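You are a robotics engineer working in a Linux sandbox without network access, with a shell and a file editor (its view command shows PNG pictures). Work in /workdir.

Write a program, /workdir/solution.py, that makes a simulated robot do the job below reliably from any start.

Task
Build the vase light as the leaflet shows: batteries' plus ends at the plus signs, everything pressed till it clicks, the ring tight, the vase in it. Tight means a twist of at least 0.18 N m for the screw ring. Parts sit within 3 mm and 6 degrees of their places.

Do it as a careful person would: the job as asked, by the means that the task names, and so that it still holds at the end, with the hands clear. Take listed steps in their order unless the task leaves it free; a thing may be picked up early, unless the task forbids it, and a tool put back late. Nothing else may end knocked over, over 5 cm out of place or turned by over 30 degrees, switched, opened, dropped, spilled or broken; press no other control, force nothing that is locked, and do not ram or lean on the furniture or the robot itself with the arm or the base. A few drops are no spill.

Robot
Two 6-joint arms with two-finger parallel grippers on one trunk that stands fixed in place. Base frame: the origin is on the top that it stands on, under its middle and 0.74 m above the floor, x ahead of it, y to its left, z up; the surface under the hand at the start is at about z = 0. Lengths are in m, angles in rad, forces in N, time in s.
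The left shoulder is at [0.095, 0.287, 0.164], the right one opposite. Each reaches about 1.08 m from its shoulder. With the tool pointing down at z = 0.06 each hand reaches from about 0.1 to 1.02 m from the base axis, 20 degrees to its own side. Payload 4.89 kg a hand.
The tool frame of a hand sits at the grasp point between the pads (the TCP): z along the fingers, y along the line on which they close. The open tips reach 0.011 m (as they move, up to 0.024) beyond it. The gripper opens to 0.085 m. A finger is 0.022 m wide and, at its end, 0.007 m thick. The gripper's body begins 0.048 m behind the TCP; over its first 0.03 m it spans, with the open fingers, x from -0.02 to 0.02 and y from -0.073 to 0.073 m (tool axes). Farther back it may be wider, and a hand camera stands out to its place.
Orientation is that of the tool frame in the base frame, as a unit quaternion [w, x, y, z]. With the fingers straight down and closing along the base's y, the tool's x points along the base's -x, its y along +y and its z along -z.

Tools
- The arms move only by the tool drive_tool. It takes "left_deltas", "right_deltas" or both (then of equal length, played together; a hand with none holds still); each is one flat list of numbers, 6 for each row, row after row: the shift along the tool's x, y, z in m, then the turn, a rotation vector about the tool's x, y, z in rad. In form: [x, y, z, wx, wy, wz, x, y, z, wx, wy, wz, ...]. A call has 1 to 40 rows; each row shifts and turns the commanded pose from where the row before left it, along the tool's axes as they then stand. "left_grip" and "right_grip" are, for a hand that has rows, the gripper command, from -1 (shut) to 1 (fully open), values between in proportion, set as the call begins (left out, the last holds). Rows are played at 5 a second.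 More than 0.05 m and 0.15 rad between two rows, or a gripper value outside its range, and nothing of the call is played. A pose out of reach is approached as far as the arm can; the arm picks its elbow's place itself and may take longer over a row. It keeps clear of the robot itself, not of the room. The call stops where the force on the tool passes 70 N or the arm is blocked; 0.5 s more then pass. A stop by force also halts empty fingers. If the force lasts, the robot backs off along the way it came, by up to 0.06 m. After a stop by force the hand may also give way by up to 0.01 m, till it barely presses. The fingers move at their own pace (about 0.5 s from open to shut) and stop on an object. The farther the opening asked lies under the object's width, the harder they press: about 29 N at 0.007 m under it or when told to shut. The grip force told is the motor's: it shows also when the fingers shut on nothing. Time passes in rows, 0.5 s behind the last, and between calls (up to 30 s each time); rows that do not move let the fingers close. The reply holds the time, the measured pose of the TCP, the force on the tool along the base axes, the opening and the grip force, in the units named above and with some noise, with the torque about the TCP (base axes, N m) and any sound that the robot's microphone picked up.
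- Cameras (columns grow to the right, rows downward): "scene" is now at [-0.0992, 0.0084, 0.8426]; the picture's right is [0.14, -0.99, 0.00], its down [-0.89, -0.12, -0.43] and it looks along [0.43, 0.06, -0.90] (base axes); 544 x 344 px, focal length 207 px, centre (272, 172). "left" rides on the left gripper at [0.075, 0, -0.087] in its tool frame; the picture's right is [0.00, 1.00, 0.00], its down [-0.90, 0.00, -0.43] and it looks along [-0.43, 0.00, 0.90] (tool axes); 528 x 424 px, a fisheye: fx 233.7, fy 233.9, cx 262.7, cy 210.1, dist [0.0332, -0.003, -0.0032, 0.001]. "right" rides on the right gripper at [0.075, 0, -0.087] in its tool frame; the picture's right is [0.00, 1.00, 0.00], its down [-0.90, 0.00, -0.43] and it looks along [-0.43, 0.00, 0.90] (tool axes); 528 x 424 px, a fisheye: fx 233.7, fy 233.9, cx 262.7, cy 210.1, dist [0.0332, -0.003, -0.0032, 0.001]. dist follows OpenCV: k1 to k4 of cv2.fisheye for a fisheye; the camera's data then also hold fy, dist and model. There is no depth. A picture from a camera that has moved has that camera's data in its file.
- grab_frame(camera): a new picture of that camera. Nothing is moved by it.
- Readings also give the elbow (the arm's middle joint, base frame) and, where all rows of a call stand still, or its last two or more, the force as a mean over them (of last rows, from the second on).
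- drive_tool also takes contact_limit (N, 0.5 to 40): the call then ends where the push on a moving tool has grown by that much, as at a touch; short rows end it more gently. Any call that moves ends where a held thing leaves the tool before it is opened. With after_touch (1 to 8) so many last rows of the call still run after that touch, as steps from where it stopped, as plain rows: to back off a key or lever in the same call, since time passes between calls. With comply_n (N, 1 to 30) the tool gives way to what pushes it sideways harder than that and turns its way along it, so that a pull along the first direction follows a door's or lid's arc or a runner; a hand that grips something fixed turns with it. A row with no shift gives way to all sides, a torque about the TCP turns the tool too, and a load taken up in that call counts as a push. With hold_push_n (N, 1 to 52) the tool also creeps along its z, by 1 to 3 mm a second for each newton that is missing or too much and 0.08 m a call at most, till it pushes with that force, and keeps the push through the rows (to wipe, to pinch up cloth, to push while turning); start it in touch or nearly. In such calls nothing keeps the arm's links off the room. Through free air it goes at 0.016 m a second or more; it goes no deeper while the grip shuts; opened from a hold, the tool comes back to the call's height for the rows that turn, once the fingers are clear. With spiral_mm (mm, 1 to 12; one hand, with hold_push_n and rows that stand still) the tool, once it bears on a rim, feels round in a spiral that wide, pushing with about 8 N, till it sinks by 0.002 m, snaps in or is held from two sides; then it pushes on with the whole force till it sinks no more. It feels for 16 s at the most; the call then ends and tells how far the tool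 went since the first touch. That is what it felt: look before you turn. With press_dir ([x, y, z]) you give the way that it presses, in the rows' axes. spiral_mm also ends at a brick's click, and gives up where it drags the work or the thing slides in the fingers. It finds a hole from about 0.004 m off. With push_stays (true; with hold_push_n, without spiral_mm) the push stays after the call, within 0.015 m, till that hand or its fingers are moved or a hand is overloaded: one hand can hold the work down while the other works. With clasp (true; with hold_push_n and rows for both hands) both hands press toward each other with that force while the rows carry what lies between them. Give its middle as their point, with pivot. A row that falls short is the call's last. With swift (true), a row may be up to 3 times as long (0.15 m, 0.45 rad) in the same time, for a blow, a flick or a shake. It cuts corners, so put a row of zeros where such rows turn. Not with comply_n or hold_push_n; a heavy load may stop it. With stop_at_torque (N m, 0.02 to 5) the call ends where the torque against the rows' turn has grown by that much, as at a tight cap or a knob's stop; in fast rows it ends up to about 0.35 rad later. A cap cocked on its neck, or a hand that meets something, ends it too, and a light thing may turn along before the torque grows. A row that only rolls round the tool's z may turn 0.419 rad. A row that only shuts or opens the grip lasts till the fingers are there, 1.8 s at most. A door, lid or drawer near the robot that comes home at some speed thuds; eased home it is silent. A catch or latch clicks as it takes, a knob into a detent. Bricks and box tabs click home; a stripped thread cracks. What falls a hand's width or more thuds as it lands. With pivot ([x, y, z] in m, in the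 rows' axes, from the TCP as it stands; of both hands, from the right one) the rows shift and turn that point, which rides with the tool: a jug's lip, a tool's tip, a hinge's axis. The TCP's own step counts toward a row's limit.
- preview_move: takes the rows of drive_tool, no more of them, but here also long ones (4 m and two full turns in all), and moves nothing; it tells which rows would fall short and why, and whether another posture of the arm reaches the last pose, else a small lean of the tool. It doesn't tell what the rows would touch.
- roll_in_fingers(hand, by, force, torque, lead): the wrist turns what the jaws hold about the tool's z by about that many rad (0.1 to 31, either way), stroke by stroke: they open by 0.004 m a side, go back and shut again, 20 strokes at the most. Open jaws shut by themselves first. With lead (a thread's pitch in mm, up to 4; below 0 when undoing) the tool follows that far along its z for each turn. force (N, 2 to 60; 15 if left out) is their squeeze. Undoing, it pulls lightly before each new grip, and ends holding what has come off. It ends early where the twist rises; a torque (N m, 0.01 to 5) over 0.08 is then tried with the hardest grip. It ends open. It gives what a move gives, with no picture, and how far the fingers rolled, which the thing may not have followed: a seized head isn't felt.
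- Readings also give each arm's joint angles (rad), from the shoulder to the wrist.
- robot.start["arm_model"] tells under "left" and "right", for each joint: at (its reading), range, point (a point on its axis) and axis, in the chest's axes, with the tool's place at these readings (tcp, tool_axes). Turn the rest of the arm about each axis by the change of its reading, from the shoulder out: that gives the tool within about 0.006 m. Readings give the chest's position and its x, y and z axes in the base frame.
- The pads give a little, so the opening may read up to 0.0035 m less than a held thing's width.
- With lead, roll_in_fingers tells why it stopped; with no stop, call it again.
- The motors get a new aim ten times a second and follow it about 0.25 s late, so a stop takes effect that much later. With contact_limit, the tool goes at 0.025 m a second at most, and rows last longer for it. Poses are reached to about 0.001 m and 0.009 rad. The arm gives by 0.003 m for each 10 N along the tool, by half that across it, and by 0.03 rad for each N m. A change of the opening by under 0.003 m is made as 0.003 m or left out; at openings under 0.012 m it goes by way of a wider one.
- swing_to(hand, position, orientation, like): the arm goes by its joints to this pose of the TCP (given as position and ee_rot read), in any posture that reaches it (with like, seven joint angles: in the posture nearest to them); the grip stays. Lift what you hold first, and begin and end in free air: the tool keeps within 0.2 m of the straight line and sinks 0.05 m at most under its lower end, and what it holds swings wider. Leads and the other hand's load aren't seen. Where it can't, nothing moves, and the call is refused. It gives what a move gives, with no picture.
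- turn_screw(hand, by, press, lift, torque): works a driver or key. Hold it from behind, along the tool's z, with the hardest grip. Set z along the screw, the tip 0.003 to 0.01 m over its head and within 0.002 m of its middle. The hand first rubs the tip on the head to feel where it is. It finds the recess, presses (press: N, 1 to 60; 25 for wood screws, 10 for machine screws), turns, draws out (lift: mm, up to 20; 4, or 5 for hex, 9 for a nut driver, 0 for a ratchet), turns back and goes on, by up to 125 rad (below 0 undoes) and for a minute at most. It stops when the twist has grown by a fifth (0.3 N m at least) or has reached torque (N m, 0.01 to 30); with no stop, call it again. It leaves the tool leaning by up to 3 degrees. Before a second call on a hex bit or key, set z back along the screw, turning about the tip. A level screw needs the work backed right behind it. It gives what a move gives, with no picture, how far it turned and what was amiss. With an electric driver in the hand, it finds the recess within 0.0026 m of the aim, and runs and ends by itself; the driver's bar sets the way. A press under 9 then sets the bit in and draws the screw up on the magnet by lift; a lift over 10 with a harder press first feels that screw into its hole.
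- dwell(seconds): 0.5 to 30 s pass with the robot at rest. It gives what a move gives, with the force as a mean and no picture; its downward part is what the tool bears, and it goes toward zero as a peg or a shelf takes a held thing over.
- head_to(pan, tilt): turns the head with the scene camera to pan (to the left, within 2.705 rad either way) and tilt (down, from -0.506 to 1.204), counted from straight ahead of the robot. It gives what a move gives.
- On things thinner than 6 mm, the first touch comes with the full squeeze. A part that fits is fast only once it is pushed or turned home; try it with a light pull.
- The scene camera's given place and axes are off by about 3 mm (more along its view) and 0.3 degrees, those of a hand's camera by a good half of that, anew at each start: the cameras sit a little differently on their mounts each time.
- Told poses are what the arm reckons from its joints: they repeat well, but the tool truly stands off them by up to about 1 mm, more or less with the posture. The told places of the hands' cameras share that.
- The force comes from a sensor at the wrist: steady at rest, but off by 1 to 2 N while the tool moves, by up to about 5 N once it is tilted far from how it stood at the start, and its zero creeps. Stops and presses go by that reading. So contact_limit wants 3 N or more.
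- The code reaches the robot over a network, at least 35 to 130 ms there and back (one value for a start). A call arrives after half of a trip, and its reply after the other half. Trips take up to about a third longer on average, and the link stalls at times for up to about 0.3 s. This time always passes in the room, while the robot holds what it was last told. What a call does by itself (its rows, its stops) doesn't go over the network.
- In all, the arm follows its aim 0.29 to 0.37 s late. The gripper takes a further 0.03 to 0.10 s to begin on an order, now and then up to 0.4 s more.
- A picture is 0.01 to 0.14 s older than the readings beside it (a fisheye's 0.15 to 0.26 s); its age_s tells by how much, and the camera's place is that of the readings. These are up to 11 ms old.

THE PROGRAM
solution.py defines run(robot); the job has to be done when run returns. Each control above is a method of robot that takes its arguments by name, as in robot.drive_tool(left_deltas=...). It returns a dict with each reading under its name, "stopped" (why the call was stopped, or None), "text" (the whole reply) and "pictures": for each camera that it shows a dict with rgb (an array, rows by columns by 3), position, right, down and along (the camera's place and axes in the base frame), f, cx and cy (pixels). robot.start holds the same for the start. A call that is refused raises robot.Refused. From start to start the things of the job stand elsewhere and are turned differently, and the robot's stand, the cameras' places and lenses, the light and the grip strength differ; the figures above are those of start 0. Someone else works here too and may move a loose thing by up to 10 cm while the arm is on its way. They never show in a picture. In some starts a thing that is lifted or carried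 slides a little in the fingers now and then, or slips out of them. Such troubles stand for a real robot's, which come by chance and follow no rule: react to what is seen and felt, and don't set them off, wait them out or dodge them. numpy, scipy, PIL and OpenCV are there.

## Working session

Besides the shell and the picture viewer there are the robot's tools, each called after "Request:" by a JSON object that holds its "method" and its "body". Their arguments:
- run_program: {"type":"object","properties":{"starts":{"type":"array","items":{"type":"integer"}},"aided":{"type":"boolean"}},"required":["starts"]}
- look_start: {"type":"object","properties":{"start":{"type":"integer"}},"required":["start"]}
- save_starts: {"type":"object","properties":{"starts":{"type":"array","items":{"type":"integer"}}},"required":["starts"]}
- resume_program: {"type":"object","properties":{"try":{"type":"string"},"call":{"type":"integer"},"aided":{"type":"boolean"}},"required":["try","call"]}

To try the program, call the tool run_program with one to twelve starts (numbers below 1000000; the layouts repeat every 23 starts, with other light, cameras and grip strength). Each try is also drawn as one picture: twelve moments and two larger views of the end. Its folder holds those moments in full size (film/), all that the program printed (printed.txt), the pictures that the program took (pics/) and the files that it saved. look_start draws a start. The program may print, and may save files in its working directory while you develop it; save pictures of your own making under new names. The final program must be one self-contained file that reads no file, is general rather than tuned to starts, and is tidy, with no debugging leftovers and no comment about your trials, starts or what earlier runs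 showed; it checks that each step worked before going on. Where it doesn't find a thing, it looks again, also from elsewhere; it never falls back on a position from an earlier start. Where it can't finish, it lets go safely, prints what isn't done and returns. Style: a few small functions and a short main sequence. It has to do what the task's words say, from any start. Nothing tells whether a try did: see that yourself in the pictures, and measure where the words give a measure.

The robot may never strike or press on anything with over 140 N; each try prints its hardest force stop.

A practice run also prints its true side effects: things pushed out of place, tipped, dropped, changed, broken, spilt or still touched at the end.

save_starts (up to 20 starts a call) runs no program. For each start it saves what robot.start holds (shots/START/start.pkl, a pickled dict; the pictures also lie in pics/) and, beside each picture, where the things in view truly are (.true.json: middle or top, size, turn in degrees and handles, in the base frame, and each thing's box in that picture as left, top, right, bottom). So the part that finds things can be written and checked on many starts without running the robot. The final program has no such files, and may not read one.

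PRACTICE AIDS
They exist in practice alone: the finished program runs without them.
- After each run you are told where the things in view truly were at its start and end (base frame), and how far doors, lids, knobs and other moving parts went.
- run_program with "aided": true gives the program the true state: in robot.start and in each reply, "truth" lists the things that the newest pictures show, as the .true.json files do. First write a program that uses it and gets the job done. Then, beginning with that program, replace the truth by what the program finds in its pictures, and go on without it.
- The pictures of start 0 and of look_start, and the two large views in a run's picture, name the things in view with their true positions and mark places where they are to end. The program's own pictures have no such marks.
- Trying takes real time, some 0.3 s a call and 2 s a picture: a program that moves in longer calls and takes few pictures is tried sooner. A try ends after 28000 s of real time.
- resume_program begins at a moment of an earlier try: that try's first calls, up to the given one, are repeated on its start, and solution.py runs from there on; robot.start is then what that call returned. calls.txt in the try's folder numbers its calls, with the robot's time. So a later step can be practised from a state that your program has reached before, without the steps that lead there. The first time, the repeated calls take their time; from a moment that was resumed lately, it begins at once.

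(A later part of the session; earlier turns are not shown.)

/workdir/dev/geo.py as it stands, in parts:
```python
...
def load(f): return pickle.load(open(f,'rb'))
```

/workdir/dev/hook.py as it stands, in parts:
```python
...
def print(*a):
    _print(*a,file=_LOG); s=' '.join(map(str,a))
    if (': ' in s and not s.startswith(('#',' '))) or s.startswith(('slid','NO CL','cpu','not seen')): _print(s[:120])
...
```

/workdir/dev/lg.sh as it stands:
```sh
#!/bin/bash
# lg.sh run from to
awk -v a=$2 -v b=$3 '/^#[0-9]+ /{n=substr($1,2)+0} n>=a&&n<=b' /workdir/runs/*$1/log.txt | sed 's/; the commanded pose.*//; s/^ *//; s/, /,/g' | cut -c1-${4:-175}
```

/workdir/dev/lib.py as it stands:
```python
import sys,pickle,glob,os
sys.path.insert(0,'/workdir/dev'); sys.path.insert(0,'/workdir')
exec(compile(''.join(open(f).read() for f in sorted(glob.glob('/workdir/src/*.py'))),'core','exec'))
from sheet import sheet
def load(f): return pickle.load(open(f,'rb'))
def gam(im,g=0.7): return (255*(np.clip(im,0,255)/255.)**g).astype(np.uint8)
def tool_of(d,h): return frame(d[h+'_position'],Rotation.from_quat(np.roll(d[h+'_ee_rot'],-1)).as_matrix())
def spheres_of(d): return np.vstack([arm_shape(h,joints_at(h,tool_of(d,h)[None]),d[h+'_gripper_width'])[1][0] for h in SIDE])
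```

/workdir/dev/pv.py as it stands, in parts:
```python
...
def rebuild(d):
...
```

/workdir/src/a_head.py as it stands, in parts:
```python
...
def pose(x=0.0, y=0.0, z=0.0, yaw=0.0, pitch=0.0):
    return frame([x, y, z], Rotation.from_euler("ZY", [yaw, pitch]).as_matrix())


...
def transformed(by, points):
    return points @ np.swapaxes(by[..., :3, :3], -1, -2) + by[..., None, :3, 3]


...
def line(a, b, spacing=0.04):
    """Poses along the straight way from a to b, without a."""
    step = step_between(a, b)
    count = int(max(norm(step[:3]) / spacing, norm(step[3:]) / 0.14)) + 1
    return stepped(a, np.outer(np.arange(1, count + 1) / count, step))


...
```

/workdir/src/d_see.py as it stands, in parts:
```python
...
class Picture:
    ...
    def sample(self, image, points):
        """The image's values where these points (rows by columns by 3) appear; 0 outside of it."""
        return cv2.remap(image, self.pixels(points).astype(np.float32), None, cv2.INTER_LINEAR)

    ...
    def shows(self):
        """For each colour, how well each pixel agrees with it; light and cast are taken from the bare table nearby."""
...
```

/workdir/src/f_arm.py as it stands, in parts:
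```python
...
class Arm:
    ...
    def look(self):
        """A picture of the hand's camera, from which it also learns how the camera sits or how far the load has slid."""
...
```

Request:
{"method": "run_program", "body": {"starts": [232,239,244,247,248,249,250,251,252,253,254,255], "aided": true}}

```text
start 232: the program ran to its end; ended at 476 s after 257 calls; force stops 0; side effects: none; picture: runs/025_start232/film.png
truly, at the start (base frame, m): walnut plinth middle [0.179, -0.071, 0.021], turned -161.0 degrees; diffuser cap middle [0.162, -0.364, 0.008], turned 15.0 degrees; orange bud vase middle [0.355, -0.116, 0.058], turned -180.0 degrees; battery middle [0.214, 0.216, 0.015], turned -82.0 degrees; battery middle [0.22, 0.172, 0.015], turned -82.0 degrees; battery cover middle [0.326, 0.136, 0.01], turned 167.0 degrees; lamp puck middle [0.33, -0.3, 0.012], turned -126.0 degrees; screw ring middle [0.314, -0.369, 0.016], turned -177.0 degrees; leaflet middle [0.559, -0.285, 0.133], turned -78.0 degrees; cell holder middle [0.217, 0.195, 0.006], turned -82.0 degrees
truly, at the end (base frame, m): walnut plinth middle [0.178, -0.07, 0.021], turned -161.0 degrees; diffuser cap middle [0.123, -0.101, 0.05], turned 92.0 degrees; orange bud vase middle [0.123, -0.101, 0.118], turned -136.0 degrees; battery cover middle [0.231, -0.065, 0.037], turned -161.0 degrees; screw ring middle [0.123, -0.101, 0.052], turned -29.0 degrees; dimmer knob middle [0.155, -0.04, 0.039], turned -42.0 degrees; cell holder middle [0.217, 0.195, 0.006], turned -82.0 degrees
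dimmer knob: it is not home
dimmer knob fingertips:  0.5 True
cpu 16.5

start 239: the program ran to its end; ended at 459 s after 245 calls; force stops 0; side effects: none; picture: runs/025_start239/film.png
truly, at the start (base frame, m): walnut plinth middle [0.36, 0.372, 0.021], turned 112.0 degrees; diffuser cap middle [0.263, 0.148, 0.008], turned -89.0 degrees; orange bud vase middle [0.107, 0.117, 0.058], turned 28.0 degrees; battery middle [0.562, 0.536, 0.015], turned -112.0 degrees; battery middle [0.546, 0.496, 0.015], turned -112.0 degrees; battery cover middle [0.291, 0.622, 0.01], turned -86.0 degrees; lamp puck middle [0.135, 0.264, 0.012], turned -41.0 degrees; screw ring middle [0.026, 0.252, 0.016], turned 161.0 degrees; dimmer knob middle [0.494, 0.424, 0.009], turned -66.0 degrees; leaflet middle [0.503, -0.033, 0.133], turned -140.0 degrees; cell holder middle [0.554, 0.517, 0.006], turned -112.0 degrees
truly, at the end (base frame, m): walnut plinth middle [0.361, 0.373, 0.021], turned 113.0 degrees; diffuser cap middle [0.326, 0.426, 0.05], turned -21.0 degrees; orange bud vase middle [0.326, 0.426, 0.118], turned 126.0 degrees; battery cover middle [0.37, 0.32, 0.037], turned 112.0 degrees; screw ring middle [0.326, 0.426, 0.052], turned 175.0 degrees; dimmer knob middle [0.39, 0.398, 0.039], turned -32.0 degrees; leaflet middle [0.503, -0.033, 0.133], turned -140.0 degrees; cell holder middle [0.554, 0.517, 0.006], turned -112.0 degrees
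cpu 15.1

start 244: the program ran to its end; ended at 859 s after 539 calls; force stops 0; side effects: none; picture: runs/025_start244/film.png
truly, at the start (base frame, m): walnut plinth middle [0.347, 0.206, 0.021], turned -135.0 degrees; diffuser cap middle [0.203, 0.133, 0.008], turned -125.0 degrees; orange bud vase middle [0.071, 0.115, 0.058], turned 80.0 degrees; battery middle [0.668, 0.399, 0.015], turned -100.0 degrees; battery middle [0.66, 0.356, 0.015], turned -100.0 degrees; battery cover middle [0.257, 0.394, 0.01], turned 81.0 degrees; lamp puck middle [0.122, 0.02, 0.012], turned -137.0 degrees; screw ring middle [0.186, 0.31, 0.016], turned 128.0 degrees; dimmer knob middle [0.53, 0.596, 0.009], turned -16.0 degrees; leaflet middle [0.483, 0.002, 0.133], turned -140.0 degrees
truly, at the end (base frame, m): walnut plinth middle [0.361, 0.216, 0.021], turned -179.0 degrees; diffuser cap middle [0.203, 0.133, 0.008], turned -125.0 degrees; orange bud vase middle [0.071, 0.115, 0.058], turned 80.0 degrees; battery middle [0.668, 0.399, 0.015], turned -100.0 degrees; battery middle [0.462, 0.12, 0.007], turned -48.0 degrees; battery cover middle [0.257, 0.394, 0.01], turned 81.0 degrees; lamp puck middle [0.122, 0.02, 0.012], turned -137.0 degrees; screw ring middle [0.186, 0.31, 0.016], turned 128.0 degrees; dimmer knob middle [0.53, 0.596, 0.009], turned -16.0 degrees; leaflet middle [0.483, 0.002, 0.133], turned -140.0 degrees
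first battery: the first battery is not in the fingers
first battery: the first battery is nowhere to be seen
first battery: the first battery is nowhere to be seen
first battery: the first battery is nowhere to be seen
first battery: the first battery could not be picked up
first battery: the first battery could not be picked up
first battery: the first battery could not be picked up
first battery: the first battery could not be picked up
Not in place: first battery, second battery, battery cover, lamp puck, diffuser cap, screw ring, dimmer knob, vase
cpu 53.2

start 247: the program ran to its end; ended at 447 s after 229 calls; force stops 0; side effects: none; picture: runs/025_start247/film.png
truly, at the start (base frame, m): walnut plinth middle [0.3, 0.429, 0.021], turned -95.0 degrees; diffuser cap middle [0.253, 0.23, 0.008], turned -14.0 degrees; orange bud vase middle [0.231, 0.102, 0.058], turned 38.0 degrees; battery middle [0.633, 0.516, 0.015], turned -141.0 degrees; battery middle [0.598, 0.489, 0.015], turned -141.0 degrees; battery cover middle [0.528, 0.612, 0.01], turned -14.0 degrees; lamp puck middle [0.126, 0.043, 0.012], turned 116.0 degrees; screw ring middle [0.152, 0.184, 0.016], turned 21.0 degrees; dimmer knob middle [0.657, 0.64, 0.009], turned -123.0 degrees; leaflet middle [0.521, 0.032, 0.133], turned -117.0 degrees; cell holder middle [0.617, 0.503, 0.006], turned -141.0 degrees
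truly, at the end (base frame, m): walnut plinth middle [0.301, 0.428, 0.021], turned -95.0 degrees; diffuser cap middle [0.307, 0.365, 0.05], turned -5.0 degrees; orange bud vase middle [0.308, 0.366, 0.118], turned 153.0 degrees; battery cover middle [0.318, 0.479, 0.037], turned -95.0 degrees; screw ring middle [0.307, 0.365, 0.052], turned -52.0 degrees; dimmer knob middle [0.264, 0.42, 0.039], turned 24.0 degrees; leaflet middle [0.521, 0.032, 0.133], turned -117.0 degrees
cpu 35.9

start 248: the program ran to its end; ended at 497 s after 272 calls; force stops 0; side effects: none; picture: runs/025_start248/film.png
truly, at the start (base frame, m): walnut plinth middle [0.259, 0.356, 0.021], turned -107.0 degrees; diffuser cap middle [0.351, 0.162, 0.008], turned 97.0 degrees; orange bud vase middle [0.173, 0.017, 0.058], turned 51.0 degrees; battery middle [0.606, 0.541, 0.015], turned -113.0 degrees; battery middle [0.589, 0.501, 0.015], turned -113.0 degrees; battery cover middle [0.522, 0.33, 0.01], turned -157.0 degrees; lamp puck middle [0.176, 0.123, 0.012], turned -70.0 degrees; screw ring middle [0.039, 0.206, 0.016], turned 39.0 degrees; dimmer knob middle [0.624, 0.406, 0.009], turned 28.0 degrees; leaflet middle [0.455, -0.018, 0.133], turned -138.0 degrees; cell holder middle [0.598, 0.522, 0.006], turned -113.0 degrees
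truly, at the end (base frame, m): walnut plinth middle [0.233, 0.241, 0.021], turned 23.0 degrees; diffuser cap middle [0.285, 0.276, 0.049], turned -90.0 degrees; orange bud vase middle [0.285, 0.276, 0.118], turned -1.0 degrees; battery cover middle [0.18, 0.232, 0.037], turned 23.0 degrees; screw ring middle [0.285, 0.276, 0.052], turned 5.0 degrees; dimmer knob middle [0.258, 0.212, 0.039], turned -8.0 degrees; leaflet middle [0.455, -0.018, 0.133], turned -138.0 degrees
cpu 21.2

start 249: the program ran to its end; ended at 428 s after 216 calls; force stops 0; side effects: none; picture: runs/025_start249/film.png
truly, at the start (base frame, m): walnut plinth middle [0.208, 0.08, 0.021], turned 113.0 degrees; diffuser cap middle [0.239, -0.114, 0.008], turned 129.0 degrees; orange bud vase middle [0.42, -0.279, 0.058], turned 139.0 degrees; battery middle [0.467, 0.266, 0.015], turned -101.0 degrees; battery middle [0.459, 0.223, 0.015], turned -101.0 degrees; battery cover middle [0.273, 0.355, 0.01], turned 169.0 degrees; lamp puck middle [0.314, -0.152, 0.012], turned -64.0 degrees; screw ring middle [0.273, -0.344, 0.016], turned -76.0 degrees; dimmer knob middle [0.173, 0.267, 0.009], turned 1.0 degrees; leaflet middle [0.623, -0.159, 0.133], turned -88.0 degrees; cell holder middle [0.463, 0.246, 0.006], turned -101.0 degrees
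truly, at the end (base frame, m): walnut plinth middle [0.207, 0.082, 0.021], turned 112.0 degrees; diffuser cap middle [0.172, 0.134, 0.049], turned -179.0 degrees; orange bud vase middle [0.172, 0.134, 0.118], turned -109.0 degrees; battery cover middle [0.215, 0.03, 0.037], turned 112.0 degrees; screw ring middle [0.172, 0.135, 0.052], turned 161.0 degrees; dimmer knob middle [0.235, 0.107, 0.039], turned -67.0 degrees; cell holder middle [0.463, 0.246, 0.006], turned -101.0 degrees
cpu 14.4

start 250: the program ran to its end; ended at 572 s after 354 calls; force stops 0; side effects: none; picture: runs/025_start250/film.png
truly, at the start (base frame, m): walnut plinth middle [0.322, 0.316, 0.021], turned -68.0 degrees; diffuser cap middle [0.311, 0.117, 0.008], turned -172.0 degrees; orange bud vase middle [0.244, 0.174, 0.058], turned 128.0 degrees; battery middle [0.595, 0.42, 0.015], turned -145.0 degrees; battery middle [0.559, 0.395, 0.015], turned -145.0 degrees; battery cover middle [0.433, 0.446, 0.01], turned -85.0 degrees; lamp puck middle [0.012, 0.124, 0.012], turned 45.0 degrees; screw ring middle [0.142, 0.289, 0.016], turned -64.0 degrees; dimmer knob middle [0.475, 0.243, 0.009], turned 170.0 degrees; leaflet middle [0.451, 0.004, 0.133], turned -128.0 degrees; cell holder middle [0.578, 0.408, 0.006], turned -145.0 degrees
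truly, at the end (base frame, m): walnut plinth middle [0.337, 0.333, 0.021], turned -68.0 degrees; diffuser cap middle [0.372, 0.279, 0.049], turned -46.0 degrees; orange bud vase middle [0.345, 0.157, 0.027], turned 72.0 degrees; battery cover middle [0.329, 0.386, 0.037], turned -68.0 degrees; screw ring middle [0.372, 0.28, 0.052], turned 69.0 degrees; dimmer knob middle [0.308, 0.308, 0.039], turned 133.0 degrees; leaflet middle [0.451, 0.004, 0.133], turned -128.0 degrees; cell holder middle [0.578, 0.408, 0.006], turned -145.0 degrees
vase: the vase is not in the fingers
vase: the vase is not in the fingers
vase: the vase is not in the fingers
vase: the vase is not in the fingers
vase: the vase is not in the fingers
vase: the vase is not in the fingers
vase: the vase is not in the fingers
vase: the vase is not in the fingers
Not in place: vase
cpu 26.0

start 251: the program ran to its end; ended at 494 s after 266 calls; force stops 0; side effects: none; picture: runs/025_start251/film.png
truly, at the start (base frame, m): walnut plinth middle [0.343, 0.579, 0.021], turned 46.0 degrees; diffuser cap middle [0.308, 0.068, 0.008], turned 81.0 degrees; orange bud vase middle [0.273, 0.3, 0.058], turned -77.0 degrees; battery middle [0.237, 0.775, 0.015], turned -87.0 degrees; battery middle [0.239, 0.731, 0.015], turned -87.0 degrees; battery cover middle [0.345, 0.891, 0.01], turned -117.0 degrees; lamp puck middle [0.248, 0.411, 0.012], turned -176.0 degrees; screw ring middle [0.085, 0.281, 0.016], turned 2.0 degrees; dimmer knob middle [0.142, 0.739, 0.009], turned 91.0 degrees; corner post middle [0.285, -0.065, 0.054], turned -90.0 degrees; corner post middle [0.285, -0.115, 0.054], turned -90.0 degrees; corner post middle [0.285, -0.165, 0.054], turned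 -90.0 degrees; cell holder middle [0.238, 0.754, 0.006], turned -87.0 degrees; post holder middle [0.285, -0.14, 0.012], turned -90.0 degrees; dome nut middle [0.208, -0.06, 0.009], turned -90.0 degrees; lantern roof middle [0.41, -0.17, 0.028], turned -90.0 degrees
truly, at the end (base frame, m): walnut plinth middle [0.343, 0.589, 0.021], turned 44.0 degrees; diffuser cap middle [0.38, 0.641, 0.05], turned 110.0 degrees; orange bud vase middle [0.379, 0.641, 0.118], turned 12.0 degrees; battery cover middle [0.298, 0.561, 0.037], turned -136.0 degrees; screw ring middle [0.379, 0.641, 0.052], turned 22.0 degrees; dimmer knob middle [0.377, 0.572, 0.039], turned -59.0 degrees; corner post middle [0.285, -0.065, 0.054], turned -90.0 degrees; corner post middle [0.285, -0.115, 0.054], turned -90.0 degrees; lantern roof middle [0.41, -0.17, 0.028], turned -90.0 degrees; corner post middle [0.285, -0.165, 0.054], turned -90.0 degrees; post holder middle [0.285, -0.14, 0.012], turned -90.0 degrees; corner post middle [0.285, -0.215, 0.054], turned -90.0 degrees; dome nut middle [0.208, -0.06, 0.009], turned -90.0 degrees; dome nut middle [0.208, -0.115, 0.009], turned -90.0 degrees; cell holder middle [0.238, 0.754, 0.006], turned -87.0 degrees; dome nut middle [0.208, -0.17, 0.009], turned -90.0 degrees
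dimmer knob: it is not home
dimmer knob fingertips:  -0.1 True
cpu 33.4

start 252: the program ran to its end; ended at 397 s after 225 calls; force stops 0; side effects: none; picture: runs/025_start252/film.png
truly, at the start (base frame, m): walnut plinth middle [0.201, -0.025, 0.021], turned 169.0 degrees; diffuser cap middle [0.334, -0.366, 0.008], turned -78.0 degrees; orange bud vase middle [0.346, -0.201, 0.058], turned 5.0 degrees; battery middle [0.394, 0.236, 0.015], turned -119.0 degrees; battery middle [0.373, 0.198, 0.015], turned -119.0 degrees; battery cover middle [0.176, 0.292, 0.01], turned 130.0 degrees; lamp puck middle [0.096, -0.136, 0.012], turned -100.0 degrees; screw ring middle [0.231, -0.333, 0.016], turned -37.0 degrees; dimmer knob middle [0.3, 0.157, 0.009], turned 65.0 degrees; leaflet middle [0.611, -0.244, 0.133], turned -91.0 degrees; cell holder middle [0.384, 0.218, 0.006], turned -119.0 degrees
truly, at the end (base frame, m): walnut plinth middle [0.2, -0.025, 0.021], turned 168.0 degrees; diffuser cap middle [0.136, -0.024, 0.049], turned 15.0 degrees; orange bud vase middle [0.137, -0.023, 0.118], turned -21.0 degrees; battery cover middle [0.248, -0.047, 0.037], turned 168.0 degrees; screw ring middle [0.137, -0.024, 0.052], turned 61.0 degrees; dimmer knob middle [0.195, 0.013, 0.039], turned -51.0 degrees
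cpu 14.4

start 253: the program ran to its end; ended at 381 s after 223 calls; force stops 0; side effects: none; picture: runs/025_start253/film.png
truly, at the start (base frame, m): walnut plinth middle [0.187, 0.051, 0.021], turned 93.0 degrees; diffuser cap middle [0.28, -0.123, 0.008], turned -128.0 degrees; orange bud vase middle [0.368, -0.207, 0.058], turned -107.0 degrees; battery middle [0.446, 0.343, 0.015], turned -104.0 degrees; battery middle [0.436, 0.301, 0.015], turned -104.0 degrees; battery cover middle [0.319, 0.299, 0.01], turned 30.0 degrees; lamp puck middle [0.416, -0.083, 0.012], turned 98.0 degrees; screw ring middle [0.186, -0.12, 0.016], turned -94.0 degrees; leaflet middle [0.608, -0.11, 0.133], turned -94.0 degrees; cell holder middle [0.441, 0.323, 0.006], turned -104.0 degrees
truly, at the end (base frame, m): walnut plinth middle [0.186, 0.053, 0.021], turned 93.0 degrees; diffuser cap middle [0.171, 0.115, 0.05], turned -80.0 degrees; orange bud vase middle [0.171, 0.114, 0.118], turned -74.0 degrees; battery cover middle [0.177, 0.001, 0.037], turned 93.0 degrees; screw ring middle [0.171, 0.115, 0.052], turned -55.0 degrees; dimmer knob middle [0.221, 0.067, 0.039], turned -180.0 degrees
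first battery: it is not home
first battery fingertips:  -0.3 True
cpu 11.7

start 254: the program ran to its end; ended at 405 s after 232 calls; force stops 0; side effects: none; picture: runs/025_start254/film.png
truly, at the start (base frame, m): walnut plinth middle [0.231, -0.169, 0.021], turned -40.0 degrees; diffuser cap middle [0.407, -0.24, 0.008], turned -170.0 degrees; orange bud vase middle [0.47, -0.402, 0.058], turned -171.0 degrees; battery middle [0.047, 0.104, 0.015], turned -54.0 degrees; battery middle [0.073, 0.069, 0.015], turned -54.0 degrees; battery cover middle [0.044, -0.232, 0.01], turned -5.0 degrees; lamp puck middle [0.379, -0.161, 0.012], turned -82.0 degrees; screw ring middle [0.277, -0.471, 0.016], turned -165.0 degrees; dimmer knob middle [0.189, 0.034, 0.009], turned 0.0 degrees; leaflet middle [0.505, 0.012, 0.133], turned -37.0 degrees; corner post middle [0.601, -0.552, 0.054], turned -45.0 degrees; corner post middle [0.636, -0.587, 0.054], turned -45.0 degrees; dome nut middle [0.543, -0.603, 0.009], turned -45.0 degrees; dome nut middle [0.582, -0.641, 0.009], turned -45.0 degrees; corner post middle [0.672, -0.622, 0.054], turned -45.0 degrees; post holder middle [0.654, -0.605, 0.012], turned -45.0 degrees
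truly, at the end (base frame, m): walnut plinth middle [0.234, -0.178, 0.021], turned -42.0 degrees; diffuser cap middle [0.288, -0.21, 0.049], turned -176.0 degrees; orange bud vase middle [0.288, -0.211, 0.118], turned -153.0 degrees; battery cover middle [0.204, -0.134, 0.037], turned -42.0 degrees; screw ring middle [0.289, -0.21, 0.052], turned 52.0 degrees; dimmer knob middle [0.219, -0.213, 0.039], turned -11.0 degrees; cell holder middle [0.06, 0.087, 0.006], turned -54.0 degrees; leaflet middle [0.505, 0.012, 0.133], turned -37.0 degrees
screw ring: the screw ring does not go in
cpu 11.5

start 255: the program ran to its end; ended at 30 s after 21 calls; force stops 0; side effects: none; picture: runs/025_start255/film.png
truly, at the start (base frame, m): walnut plinth middle [0.179, -0.071, 0.021], turned -161.0 degrees; diffuser cap middle [0.162, -0.364, 0.008], turned 15.0 degrees; orange bud vase middle [0.355, -0.116, 0.058], turned -180.0 degrees; battery middle [0.214, 0.216, 0.015], turned -82.0 degrees; battery middle [0.22, 0.172, 0.015], turned -82.0 degrees; battery cover middle [0.326, 0.136, 0.01], turned 167.0 degrees; lamp puck middle [0.33, -0.3, 0.012], turned -126.0 degrees; screw ring middle [0.314, -0.369, 0.016], turned -177.0 degrees; leaflet middle [0.559, -0.285, 0.133], turned -78.0 degrees; cell holder middle [0.217, 0.195, 0.006], turned -82.0 degrees
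truly, at the end (base frame, m): walnut plinth middle [0.179, -0.071, 0.021], turned -161.0 degrees; diffuser cap middle [0.162, -0.364, 0.008], turned 15.0 degrees; orange bud vase middle [0.355, -0.116, 0.058], turned -180.0 degrees; battery middle [0.213, 0.219, 0.015], turned -82.0 degrees; battery middle [0.217, 0.206, 0.018], turned 98.0 degrees; battery cover middle [0.326, 0.136, 0.01], turned 167.0 degrees; lamp puck middle [0.33, -0.3, 0.012], turned -126.0 degrees; screw ring middle [0.314, -0.369, 0.016], turned -177.0 degrees; dimmer knob middle [0.078, 0.289, 0.009], turned 45.0 degrees; cell holder middle [0.217, 0.196, 0.006], turned -82.0 degrees; corner post middle [0.285, -0.565, 0.054], turned -90.0 degrees; corner post middle [0.285, -0.615, 0.054], turned -90.0 degrees; leaflet middle [0.559, -0.285, 0.133], turned -78.0 degrees; dome nut middle [0.208, -0.56, 0.009], turned -90.0 degrees; corner post middle [0.285, -0.665, 0.054], turned -90.0 degrees; post holder middle [0.285, -0.64, 0.012], turned -90.0 degrees
first battery: the first battery is not in the fingers
first battery: no hand gets at the first battery
first battery: no hand gets at the first battery
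first battery: no hand gets at the first battery
first battery: no hand gets at the first battery
first battery: no hand gets at the first battery
first battery: no hand gets at the first battery
first battery: no hand gets at the first battery
Not in place: first battery, second battery, battery cover, lamp puck, diffuser cap, screw ring, dimmer knob, vase
cpu 3.0
```

```bash
cd /workdir; n=$(grep -E "pic .* vase" runs/025_start250/log.txt | head -1 | cut -d' ' -f1 | tr -d '#'); bash dev/lg.sh 025_start250 $((n+6)) $((n+24)) 230; echo; bash dev/lg.sh 025_start255 15 24 230
```

```text
#238 t410 l move<settle<take n3 [0.2444,0.1735,0.1441] F [-0.3,0.5,0.2] w 0.0468 0.1
#239 t413 l feel<lower<take n12 [0.2442,0.1733,0.1105] F [-0.6,0.4,0.7] w 0.0468 0.0
#240 t414 l take<fetch<works n1 [0.2442,0.1734,0.1107] F [-1.1,0.4,0.4] w 0.0348 38.5
#241 t416 l move<fetch<works n6 [0.244,0.1726,0.2593] F [-0.4,0.8,-0.1] w 0.0 31.1 stopped in row 5 (left hand): the held thing left the tool
vase: the vase is not in the fingers
#242 t418 l travel<look_at<search n7 [0.2636,0.1382,0.3004] F [-0.3,0.5,0.2] w 0.0848 0.0
#243 pic left vase ['look_at','search','works']
moved orange bud vase ([0.244,0.174,0.058],128.0,0) -> ([0.345,0.157,0.027],72.0,98)
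seen pli(0.7 -0.6 -0.4d) vas+NEW[0.326 0.161 0.   ](-2.6 19.6)!WRONG
#244 t420 l travel<home_in<take n7 [0.3254,0.1216,0.2601] F [0.0,0.2,0.1] w 0.0468 0.1
#245 pic left vase ['home_in','take','fetch']
seen vas(-0.9 15.3)!WRONG
#246 t422 l move<home_in<take n5 [0.3299,0.1215,0.1551] F [-0.9,0.1,0.1] w 0.0468 0.1
#247 pic left vase ['home_in','take','fetch']
seen vas(-1.0 14.5)!WRONG
#248 t424 l move<home_in<take n3 [0.3307,0.1609,0.1547] F [-0.2,0.2,0.0] w 0.0468 0.1
#249 t425 l move<settle<take n3 [0.3309,0.1607,0.1443] F [-0.1,1.0,0.1] w 0.0468 0.1
#250 t428 l feel<lower<take n12 [0.3307,0.1606,0.1106] F [-1.1,0.0,0.5] w 0.0468 0.1
#251 t429 l take<fetch<works n1 [0.3307,0.1606,0.1106] F [-0.8,0.1,0.5] w 0.0 28.3
vase: the vase is not in the fingers
#252 t431 l rise<back_off<works n5 [0.3305,0.161,0.2001] F [-0.5,-0.1,0.0] w 0.0 28.1
#253 t432 l travel<look_at<search n5 [0.3304,0.1214,0.3005] F [-0.4,0.8,0.0] w 0.0848 0.0
#254 pic left vase ['look_at','search','works']
seen pli(0.8 -0.6 -0.7d)
#255 t434 l travel<look_at<search n4 [0.3304,0.1208,0.3607] F [-0.5,0.4,-0.3] w 0.0848 0.1
#256 pic left vase ['look_at','search','works']
seen pli(0.4 -0.8 -0.5d) vas+NEW[0.331 0.161 0.   ](-0.6 14.6)!WRONG

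#15 t21 l move<settle<take n3 [0.2208,0.1729,0.07] F [0.4,0.0,0.1] w 0.0275 0.1
#16 t24 l feel<lower<take n12 [0.22,0.1728,0.0363] F [-0.1,0.3,0.0] w 0.0275 0.0
#17 t25 l take<fetch<works n1 [0.2203,0.1727,0.0363] F [0.2,0.2,0.1] w 0.0139 43.8
#18 t27 l move<fetch<works n6 [0.2203,0.1728,0.1862] F [-0.3,-0.2,0.0] w 0.0 30.7 heard: thud stopped in row 5 (left hand): the held thing left the tool
first battery: the first battery is not in the fingers
#19 t28 l rise<back_off<works n3 [0.2202,0.1729,0.1999] F [0.0,0.3,-0.7] w 0.0 31.0
#20 t30 l travel<look_at<search n5 [0.2551,0.1924,0.3001] F [0.0,0.5,0.2] w 0.0853 0.0
#21 pic left first battery ['look_at','search','works']
seen pli(0.5 -0.3 -0.6d) vas(0.7 -0.5) cov(0.4 0.7 0.2d) bat(0.9 -0.2 0.0d) kno(0.6 -0.5) bat+NEW[0.217 0.206 0.008](-0.1 0.2 179.1d)
first battery: no hand gets at the first battery
first battery: no hand gets at the first battery
first battery: no hand gets at the first battery
first battery: no hand gets at the first battery
first battery: no hand gets at the first battery
first battery: no hand gets at the first battery
first battery: no hand gets at the first battery
Not in place: first battery,second battery,battery cover,lamp puck,diffuser cap,screw ring,dimmer knob,vase
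cpu 3.0
```

```bash
cd /workdir; bash dev/lg.sh 025_start244 7 400 170 | grep -vE "move<(settle|home_in)|stand_aside" | head -90
```

```text
#7 t15 r travel<look_at<survey n8 [0.2329,0.2306,0.3598] F [0.1,-0.6,0.9] w 0.0852 0.1
#8 pic right None ['look_at','survey','works']
seen pli+NEW[0.349 0.205 0.   ](-0.9 2.0 0.1d) vas+NEW[0.071 0.115 0.   ](-0.2 -0.3) rin+NEW[0.188 0.309 0.   ](-2.2 -0.7) cov+NEW[0.259 0.392 0.   ](-1.7 -2.4 -0.4d) puc
#10 t24 l travel<home_in<take n26 [0.7003,0.3518,0.1859] F [-1.1,0.2,-0.7] w 0.0272 0.0
#11 pic left first battery ['home_in','take','fetch']
seen bat(0.8 0.6 0.4d) bat(0.1 0.7 0.4d)
#13 pic left first battery ['home_in','take','fetch']
seen bat(1.0 0.4 -0.3d) bat(0.3 0.3 -0.5d)
#18 t36 l feel<lower<take n12 [0.6616,0.3564,0.0368] F [0.3,0.0,-0.7] w 0.0272 0.1
#19 t37 l take<fetch<works n1 [0.6616,0.3564,0.0367] F [0.6,0.1,-0.6] w 0.014 26.4
#20 t39 l move<fetch<works n6 [0.6614,0.3559,0.1863] F [-0.2,-0.2,-0.4] w 0.014 26.6
#21 t41 l travel<home_in<over_seat n9 [0.4349,0.2169,0.1902] F [-0.1,0.2,0.1] w 0.0 22.0 heard: thud stopped in row 9 (left hand): the held thing left the tool
first battery: the first battery is not in the fingers
#22 t42 l rise<back_off<works n3 [0.4349,0.2169,0.2005] F [-0.4,-0.1,-0.8] w 0.0 21.5
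#24 t47 l travel<look_at<search n5 [0.4546,0.1824,0.3001] F [-0.3,-0.3,-0.3] w 0.0852 0.1
#25 pic left first battery ['look_at','search','works']
seen pli(-1.5 0.1 0.6d) vas(1.0 -3.3) rin(-4.3 -7.3) bat(1.2 0.8 1.4d) puc(-3.1 0.9) cap(-1.4 1.4)
#26 t49 l travel<look_at<search n3 [0.4545,0.1825,0.2999] F [-0.3,-0.1,-0.3] w 0.0852 0.2
#27 pic left first battery ['look_at','search','works']
seen pli(-1.6 -0.0 0.6d) vas(1.4 -3.5) bat(1.1 0.8 1.8d) puc(-3.3 0.6) cap(-1.7 1.3) rin(-4.0 -7.4)
#28 t51 l travel<look_at<search n5 [0.5312,0.2499,0.3598] F [0.0,0.5,-0.4] w 0.0852 0.0
#29 pic left first battery ['look_at','search','works']
seen pli(-2.7 0.3 0.5d) cov(-0.5 -3.9 -0.5d) bat(1.2 1.1 0.7d) cap(-2.9 2.0) rin(-2.8 -3.2)
#30 t55 l travel<look_at<search n10 [0.2131,0.1961,0.3001] F [-0.9,1.0,-0.5] w 0.0852 0.0
#31 pic left first battery ['look_at','search','works']
seen pli(-1.7 0.0 0.3d) vas(1.0 -0.5) rin(-0.7 -0.9) cov(0.0 -1.2 -0.5d) puc(-2.2 -0.8) cap(-1.4 0.4)
#32 t59 l travel<look_at<search n13 [0.5545,0.4745,0.2996] F [-0.2,-0.3,-0.1] w 0.0852 0.1
#33 pic left first battery ['look_at','search','works']
seen pli(-2.1 5.8 -3.4d) cov(1.0 -3.5 -0.1d) bat(0.4 1.0 0.5d) kno(0.8 -0.3)
#34 t63 l travel<look_at<search n15 [0.298,0.514,0.3595] F [0.1,-0.2,0.2] w 0.0852 0.0
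#35 pic left first battery ['look_at','search','works']
seen pli(-2.8 -3.9 0.3d) cov(1.2 0.8 -0.1d) kno(-1.8 1.0)
#36 t70 l travel<look_at<search n27 [0.78,0.4455,0.2993] F [-0.4,0.0,0.0] w 0.0852 0.0
#37 pic left first battery ['look_at','search','works']
seen bat(1.2 0.9 0.4d)
#38 t75 r travel<look_at<search n16 [-0.0051,0.2269,0.359] F [0.2,-0.6,0.5] w 0.0852 0.1
#39 pic right first battery ['look_at','search','works']
seen vas(-1.0 -1.9) puc(0.3 0.4) cap(0.7 1.7)
#40 t78 l travel<look_at<search n11 [0.5227,0.7041,0.3591] F [-0.6,-0.3,-0.3] w 0.0852 0.0
#41 pic left first battery ['look_at','search','works']
seen bat(0.4 1.9 -0.2d) kno(-0.4 1.7)
first battery: the first battery is nowhere to be seen
#42 t84 r travel<look_at<search n23 [0.4344,0.1764,0.2986] F [-0.6,-0.6,0.3] w 0.0852 0.0
#43 pic right first battery ['look_at','search','works']
seen pli(-0.5 0.7 0.1d) vas(0.5 -0.7) rin(-1.8 -1.1) cov(-1.4 -3.5 -0.4d) bat(1.9 -2.6 0.5d) cap(-0.0 0.6)
#44 t86 r travel<look_at<search n3 [0.4343,0.1764,0.2986] F [-0.5,-0.6,0.3] w 0.0852 0.1
#45 pic right first battery ['look_at','search','works']
seen pli(-0.6 0.6 0.1d) vas(0.4 -0.4) rin(-1.9 -1.2) cov(-1.5 -3.6 -0.4d) bat(1.8 -2.7 0.6d) cap(-0.3 0.7)
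#47 t93 l travel<look_at<search n13 [0.4771,0.264,0.3594] F [0.1,1.1,-0.2] w 0.0852 0.1
#48 pic left first battery ['look_at','search','works']
seen pli(-1.9 0.2 0.2d) cov(-0.6 -2.8 -0.3d) bat(1.0 -0.2 0.2d) cap(-1.5 0.6) kno(1.2 -1.8)
#49 t96 r travel<look_at<search n8 [0.193,0.1902,0.2986] F [0.1,-0.4,0.3] w 0.0852 0.1
#50 pic right first battery ['look_at','search','works']
seen pli(0.8 1.1 0.3d) vas(-0.6 0.6) rin(-2.2 0.3) cov(-2.5 -1.8 -0.3d) puc(0.6 -0.1) cap(0.8 0.9)
#52 t102 l travel<look_at<search n11 [0.5341,0.4686,0.3596] F [0.6,-0.5,-0.1] w 0.0852 0.0
#53 pic left first battery ['look_at','search','works']
seen pli(-2.3 0.2 0.7d) rin(-2.0 -3.9) cov(0.6 -3.2 -0.4d) bat(1.2 1.0 1.3d) kno(1.2 -0.3)
#54 t106 l travel<look_at<search n15 [0.3025,0.4931,0.3599] F [0.6,0.6,0.2] w 0.0852 0.1
#55 pic left first battery ['look_at','search','works']
seen pli(-2.0 -3.4 0.1d) cov(1.1 0.8 -0.1d) kno(-1.5 0.7)
#56 t111 l travel<look_at<search n19 [0.7945,0.4308,0.2996] F [0.2,0.4,-0.1] w 0.0852 0.0
#57 pic left first battery ['look_at','search','works']
seen bat(1.3 1.5 1.0d) kno(2.0 0.3)
#58 t118 r travel<look_at<search n28 [0.001,0.246,0.2985] F [-0.7,-0.1,0.1] w 0.0852 0.0
#59 pic right first battery ['look_at','search','works']
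seen vas(-0.7 -0.3) cap(0.2 2.4)
#60 t123 l travel<look_at<search n15 [0.5574,0.7239,0.3596] F [0.9,-0.4,0.3] w 0.0852 0.0
#61 pic left first battery ['look_at','search','works']
seen cov(3.1 -1.2 0.1d) kno(-1.2 1.6)
first battery: the first battery is nowhere to be seen
#62 t129 r travel<look_at<search n23 [0.4351,0.1757,0.2985] F [-1.3,-0.9,0.9] w 0.0852 0.2
#63 pic right first battery ['look_at','search','works']
seen pli(-0.3 0.8 0.1d) vas(-0.4 0.2) rin(-2.1 -0.8) cov(-2.0 -3.2 -0.5d) bat(1.6 -3.0 0.9d) cap(0.5 0.7)
#64 t132 r travel<look_at<search n7 [0.4549,0.1806,0.2985] F [-0.8,-0.8,-0.2] w 0.0852 0.0
#65 pic right first battery ['look_at','search','works']
seen pli(-0.6 1.2 0.4d) vas(-0.0 -2.1) rin(-2.7 -1.4) bat(1.4 -2.3 0.7d) puc(-1.1 0.5) cap(-0.4 1.7)
#67 t138 l travel<look_at<search n14 [0.5117,0.2433,0.3596] F [-0.5,0.5,0.2] w 0.0852 0.1
#68 pic left first battery ['look_at','search','works']
seen pli(-2.2 0.1 0.4d) rin(-2.6 -2.3) cov(-0.9 -3.3 -0.3d) bat(1.1 0.5 0.8d) cap(-1.7 0.9)
#70 t148 r travel<look_at<search n8 [0.2282,0.21,0.2978] F [-0.2,-0.3,0.3] w 0.0852 0.1
#71 pic right first battery ['look_at','search','works']
seen pli(0.3 1.2 0.1d) vas(0.1 -0.0) rin(-1.8 -0.4) cov(-2.3 -1.8 -0.4d) puc(-0.0 -0.3) cap(0.3 1.2)
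#73 t155 l travel<look_at<search n20 [0.5692,0.5277,0.36] F [0.2,0.0,0.1] w 0.0852 0.1
#74 pic left first battery ['look_at','search','works']
seen bat(-1.1 1.4 1.5d) kno(-0.8 0.4)
#75 t158 l travel<look_at<search n9 [0.2981,0.513,0.2999] F [-0.4,0.8,0.0] w 0.0852 0.0
#76 pic left first battery ['look_at','search','works']
seen pli(-2.4 -3.5 0.2d) cov(0.7 0.7 -0.1d) kno(-1.5 0.2)
#77 t164 l travel<look_at<search n23 [0.7941,0.4309,0.3002] F [-0.4,0.4,-0.3] w 0.0852 0.0
#78 pic left first battery ['look_at','search','works']
```

```bash
cd /workdir; export OMP_NUM_THREADS=1; python3 dev/pv.py 025_start244 25 43 025_start255 21 025_start250 243 245 247; bash dev/lg.sh 025_start244 100 140 170 | grep -vE "move<(settle|home_in)|stand_aside" | head -50
```

```text
25 ['bat v1.00 s0.77 l0.77', 'pli v1.00 s0.84 l0.92', 'vas v0.86 s0.71 l0.76', 'rin v0.68 s0.52 l0.77', 'cov v0.24 s0.55 l0.64', 'puc v1.00 s0.72 l0.83', 'cap v1.00 s0.96 l0.96'] ['plinth', 'vase', 'ring', 'battery', 'puck', 'cap']
43 ['bat v1.00 s0.84 l0.84', 'pli v1.00 s0.85 l0.93', 'vas v0.86 s0.75 l0.78', 'rin v1.00 s0.79 l0.83', 'cov v1.00 s0.94 l0.94', 'cap v1.00 s0.95 l0.95'] ['plinth', 'vase', 'ring', 'cover', 'battery', 'cap']
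21 ['pli v0.87 s0.74 l0.87', 'vas v0.93 s0.63 l0.83', 'cov v1.00 s0.93 l0.93', 'bat v1.00 s0.76 l0.81', 'kno v1.00 s0.70 l0.93'] ['plinth', 'vase', 'cover', 'battery', 'knob', 'battery']
243 ['pli v1.00 s0.72 l0.82'] ['plinth', 'vase']
245 ['pli v0.45 s0.39 l0.61', 'vas v1.00 s0.38 l0.78'] ['vase']
247 ['pli v0.22 s0.62 l0.65', 'vas v1.00 s0.27 l0.72'] ['vase']
#100 pic right first battery ['look_at','search','works']
seen vas(-1.1 1.1) puc(0.8 -0.2)
#101 t214 l travel<look_at<search n12 [0.5232,0.7032,0.3599] F [-0.6,0.2,-0.4] w 0.0852 0.1
#102 pic left first battery ['look_at','search','works']
seen bat(1.8 1.8 -0.0d) kno(0.6 1.4) bat+NEW[0.669 0.4   0.008](1.2 1.7 -5.4d)
#103 t219 r travel<home_in<take n17 [0.3003,0.117,0.2029] F [-0.8,0.2,0.8] w 0.0572 0.1
#104 pic right plinth ['home_in','take','shift_plinth']
seen pli(-0.2 0.6 0.3d) rin(-1.9 -0.6) cap(0.1 0.8)
#106 pic right plinth ['home_in','take','shift_plinth']
seen pli(-0.8 1.6 0.1d) cap(-0.5 1.4)
#111 t231 r feel<lower<take n12 [0.3134,0.1536,0.053] F [-0.8,-0.2,0.4] w 0.0572 0.1
#112 t233 r take<shift_plinth<fetch n1 [0.3132,0.1533,0.0531] F [-4.1,0.9,0.5] w 0.046 26.5
#113 t234 r shift_plinth<fetch<works n3 [0.3191,0.1501,0.0528] F [-4.4,-1.3,-0.2] w 0.046 26.5
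#114 t235 r release<shift_plinth<fetch n1 [0.3192,0.1501,0.0527] F [-1.1,-0.5,-0.1] w 0.0556 0.1
#115 t237 r move<release<shift_plinth n6 [0.3192,0.1513,0.2025] F [-0.6,-0.3,-0.1] w 0.0556 0.1
#116 pic right plinth ['shift_plinth','fetch','works']
moved walnut plinth ([0.347,0.206,0.021],-135.0,0) -> ([0.35,0.204,0.021],-132.0,0)
seen pli(-0.6 1.0 0.1d) rin(-1.7 -1.0) cap(0.0 0.4)
#117 t239 r travel<home_in<take n3 [0.3112,0.1096,0.2018] F [-0.9,0.0,-0.2] w 0.0556 0.0
#118 pic right plinth ['home_in','take','shift_plinth']
seen pli(-0.8 1.1 0.2d) vas(-3.0 2.8) rin(-2.2 -0.9) cap(-0.1 0.6)
#120 pic right plinth ['home_in','take','shift_plinth']
seen pli(-0.7 1.6 -0.4d) cap(-0.3 0.8)
#125 t250 r feel<lower<take n12 [0.319,0.1495,0.0515] F [-0.3,-0.3,0.6] w 0.0556 0.0
#126 t252 r take<shift_plinth<fetch n1 [0.3193,0.1495,0.0519] F [-1.0,-0.5,0.0] w 0.046 26.9
#127 t254 r shift_plinth<fetch<works n3 [0.3225,0.1474,0.052] F [-3.5,-0.7,-0.1] w 0.046 26.7
#128 t255 r release<shift_plinth<fetch n1 [0.3225,0.1474,0.0519] F [-1.2,-0.3,0.1] w 0.0568 0.1
#129 t257 r move<release<shift_plinth n6 [0.3231,0.148,0.2022] F [-0.6,-0.4,-0.3] w 0.0568 0.0
#130 pic right plinth ['shift_plinth','fetch','works']
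seen pli(-0.9 1.3 -0.0d) rin(-2.1 -1.3) cap(-0.6 0.8)
#131 t259 r travel<home_in<take n3 [0.3163,0.1081,0.2016] F [-0.9,0.1,0.3] w 0.0568 0.0
#132 pic right plinth ['home_in','take','shift_plinth']
seen pli(-0.9 1.2 0.1d) vas(0.2 -1.3) rin(-2.4 -1.2) cap(-0.5 0.9)
#134 pic right plinth ['home_in','take','shift_plinth']
seen cap(-0.5 1.0) pli(-0.4 1.5 -0.2d)
#139 t270 r feel<lower<take n12 [0.3232,0.148,0.0538] F [-0.6,-0.4,0.3] w 0.0568 0.0
#140 t272 r take<shift_plinth<fetch n1 [0.323,0.1481,0.054] F [-0.5,-0.4,0.5] w 0.046 26.5
```

View /tmp/a.png

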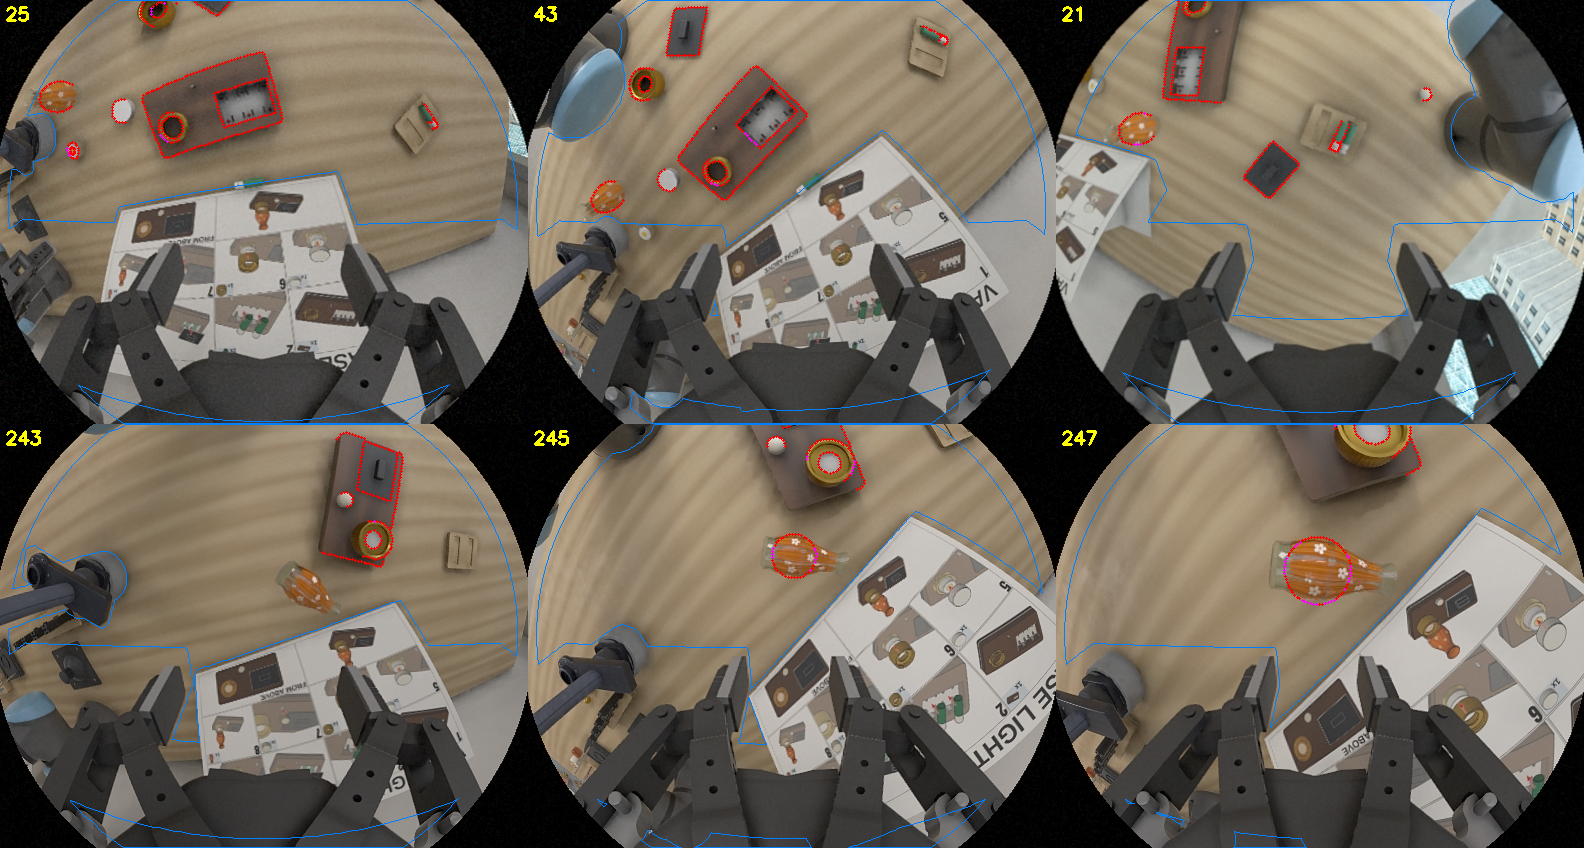

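```bash
cd /workdir/dev; cat > t.py <<'E'
from pv import *
d=load('/workdir/runs/025_start250/p247.pkl'); room,arm=rebuild(d); P=arm.look()
t=[t for t in d['truth'] if 'vase' in t['name']][0]; print(t)
# top view at the height of the axis
c=np.array(t['centre']); 
for yaw in [np.radians(t['yaw']+90)]:
    F=pose(*c[:2],0,yaw)
    g=np.stack(np.meshgrid(np.arange(-.04,.04,.0002),np.arange(-.08,.08,.0002),[0.],indexing='ij'),-1)[:,:,0][...,[1,0,2]]
    g[...,2]=0.027
    im=P.sample(np.float32(P.shot['rgb']),transformed(F,g.reshape(-1,3)).reshape(g.shape)); im=np.ascontiguousarray(gam(im)[:,:,::-1])
    for k in range(0,800,50): cv2.line(im,(k,0),(k,10),(0,0,255),1)
    for k in range(0,400,50): cv2.line(im,(0,k),(10,k),(0,0,255),1)
    o=np.uint8(255*P.sample(P.shows['orange'],transformed(F,g.reshape(-1,3)).reshape(g.shape)))
    cv2.imwrite('/tmp/a.png',np.vstack([im,np.dstack([o]*3)]))
E
python3 t.py
```

```text
{'name': 'orange bud vase', 'centre': [0.345, 0.157, 0.027], 'size': [0.056, 0.056, 0.115], 'yaw': 72.0, 'tilt': 98, 'foot_top_z': [-0.02, 0.073]}
```

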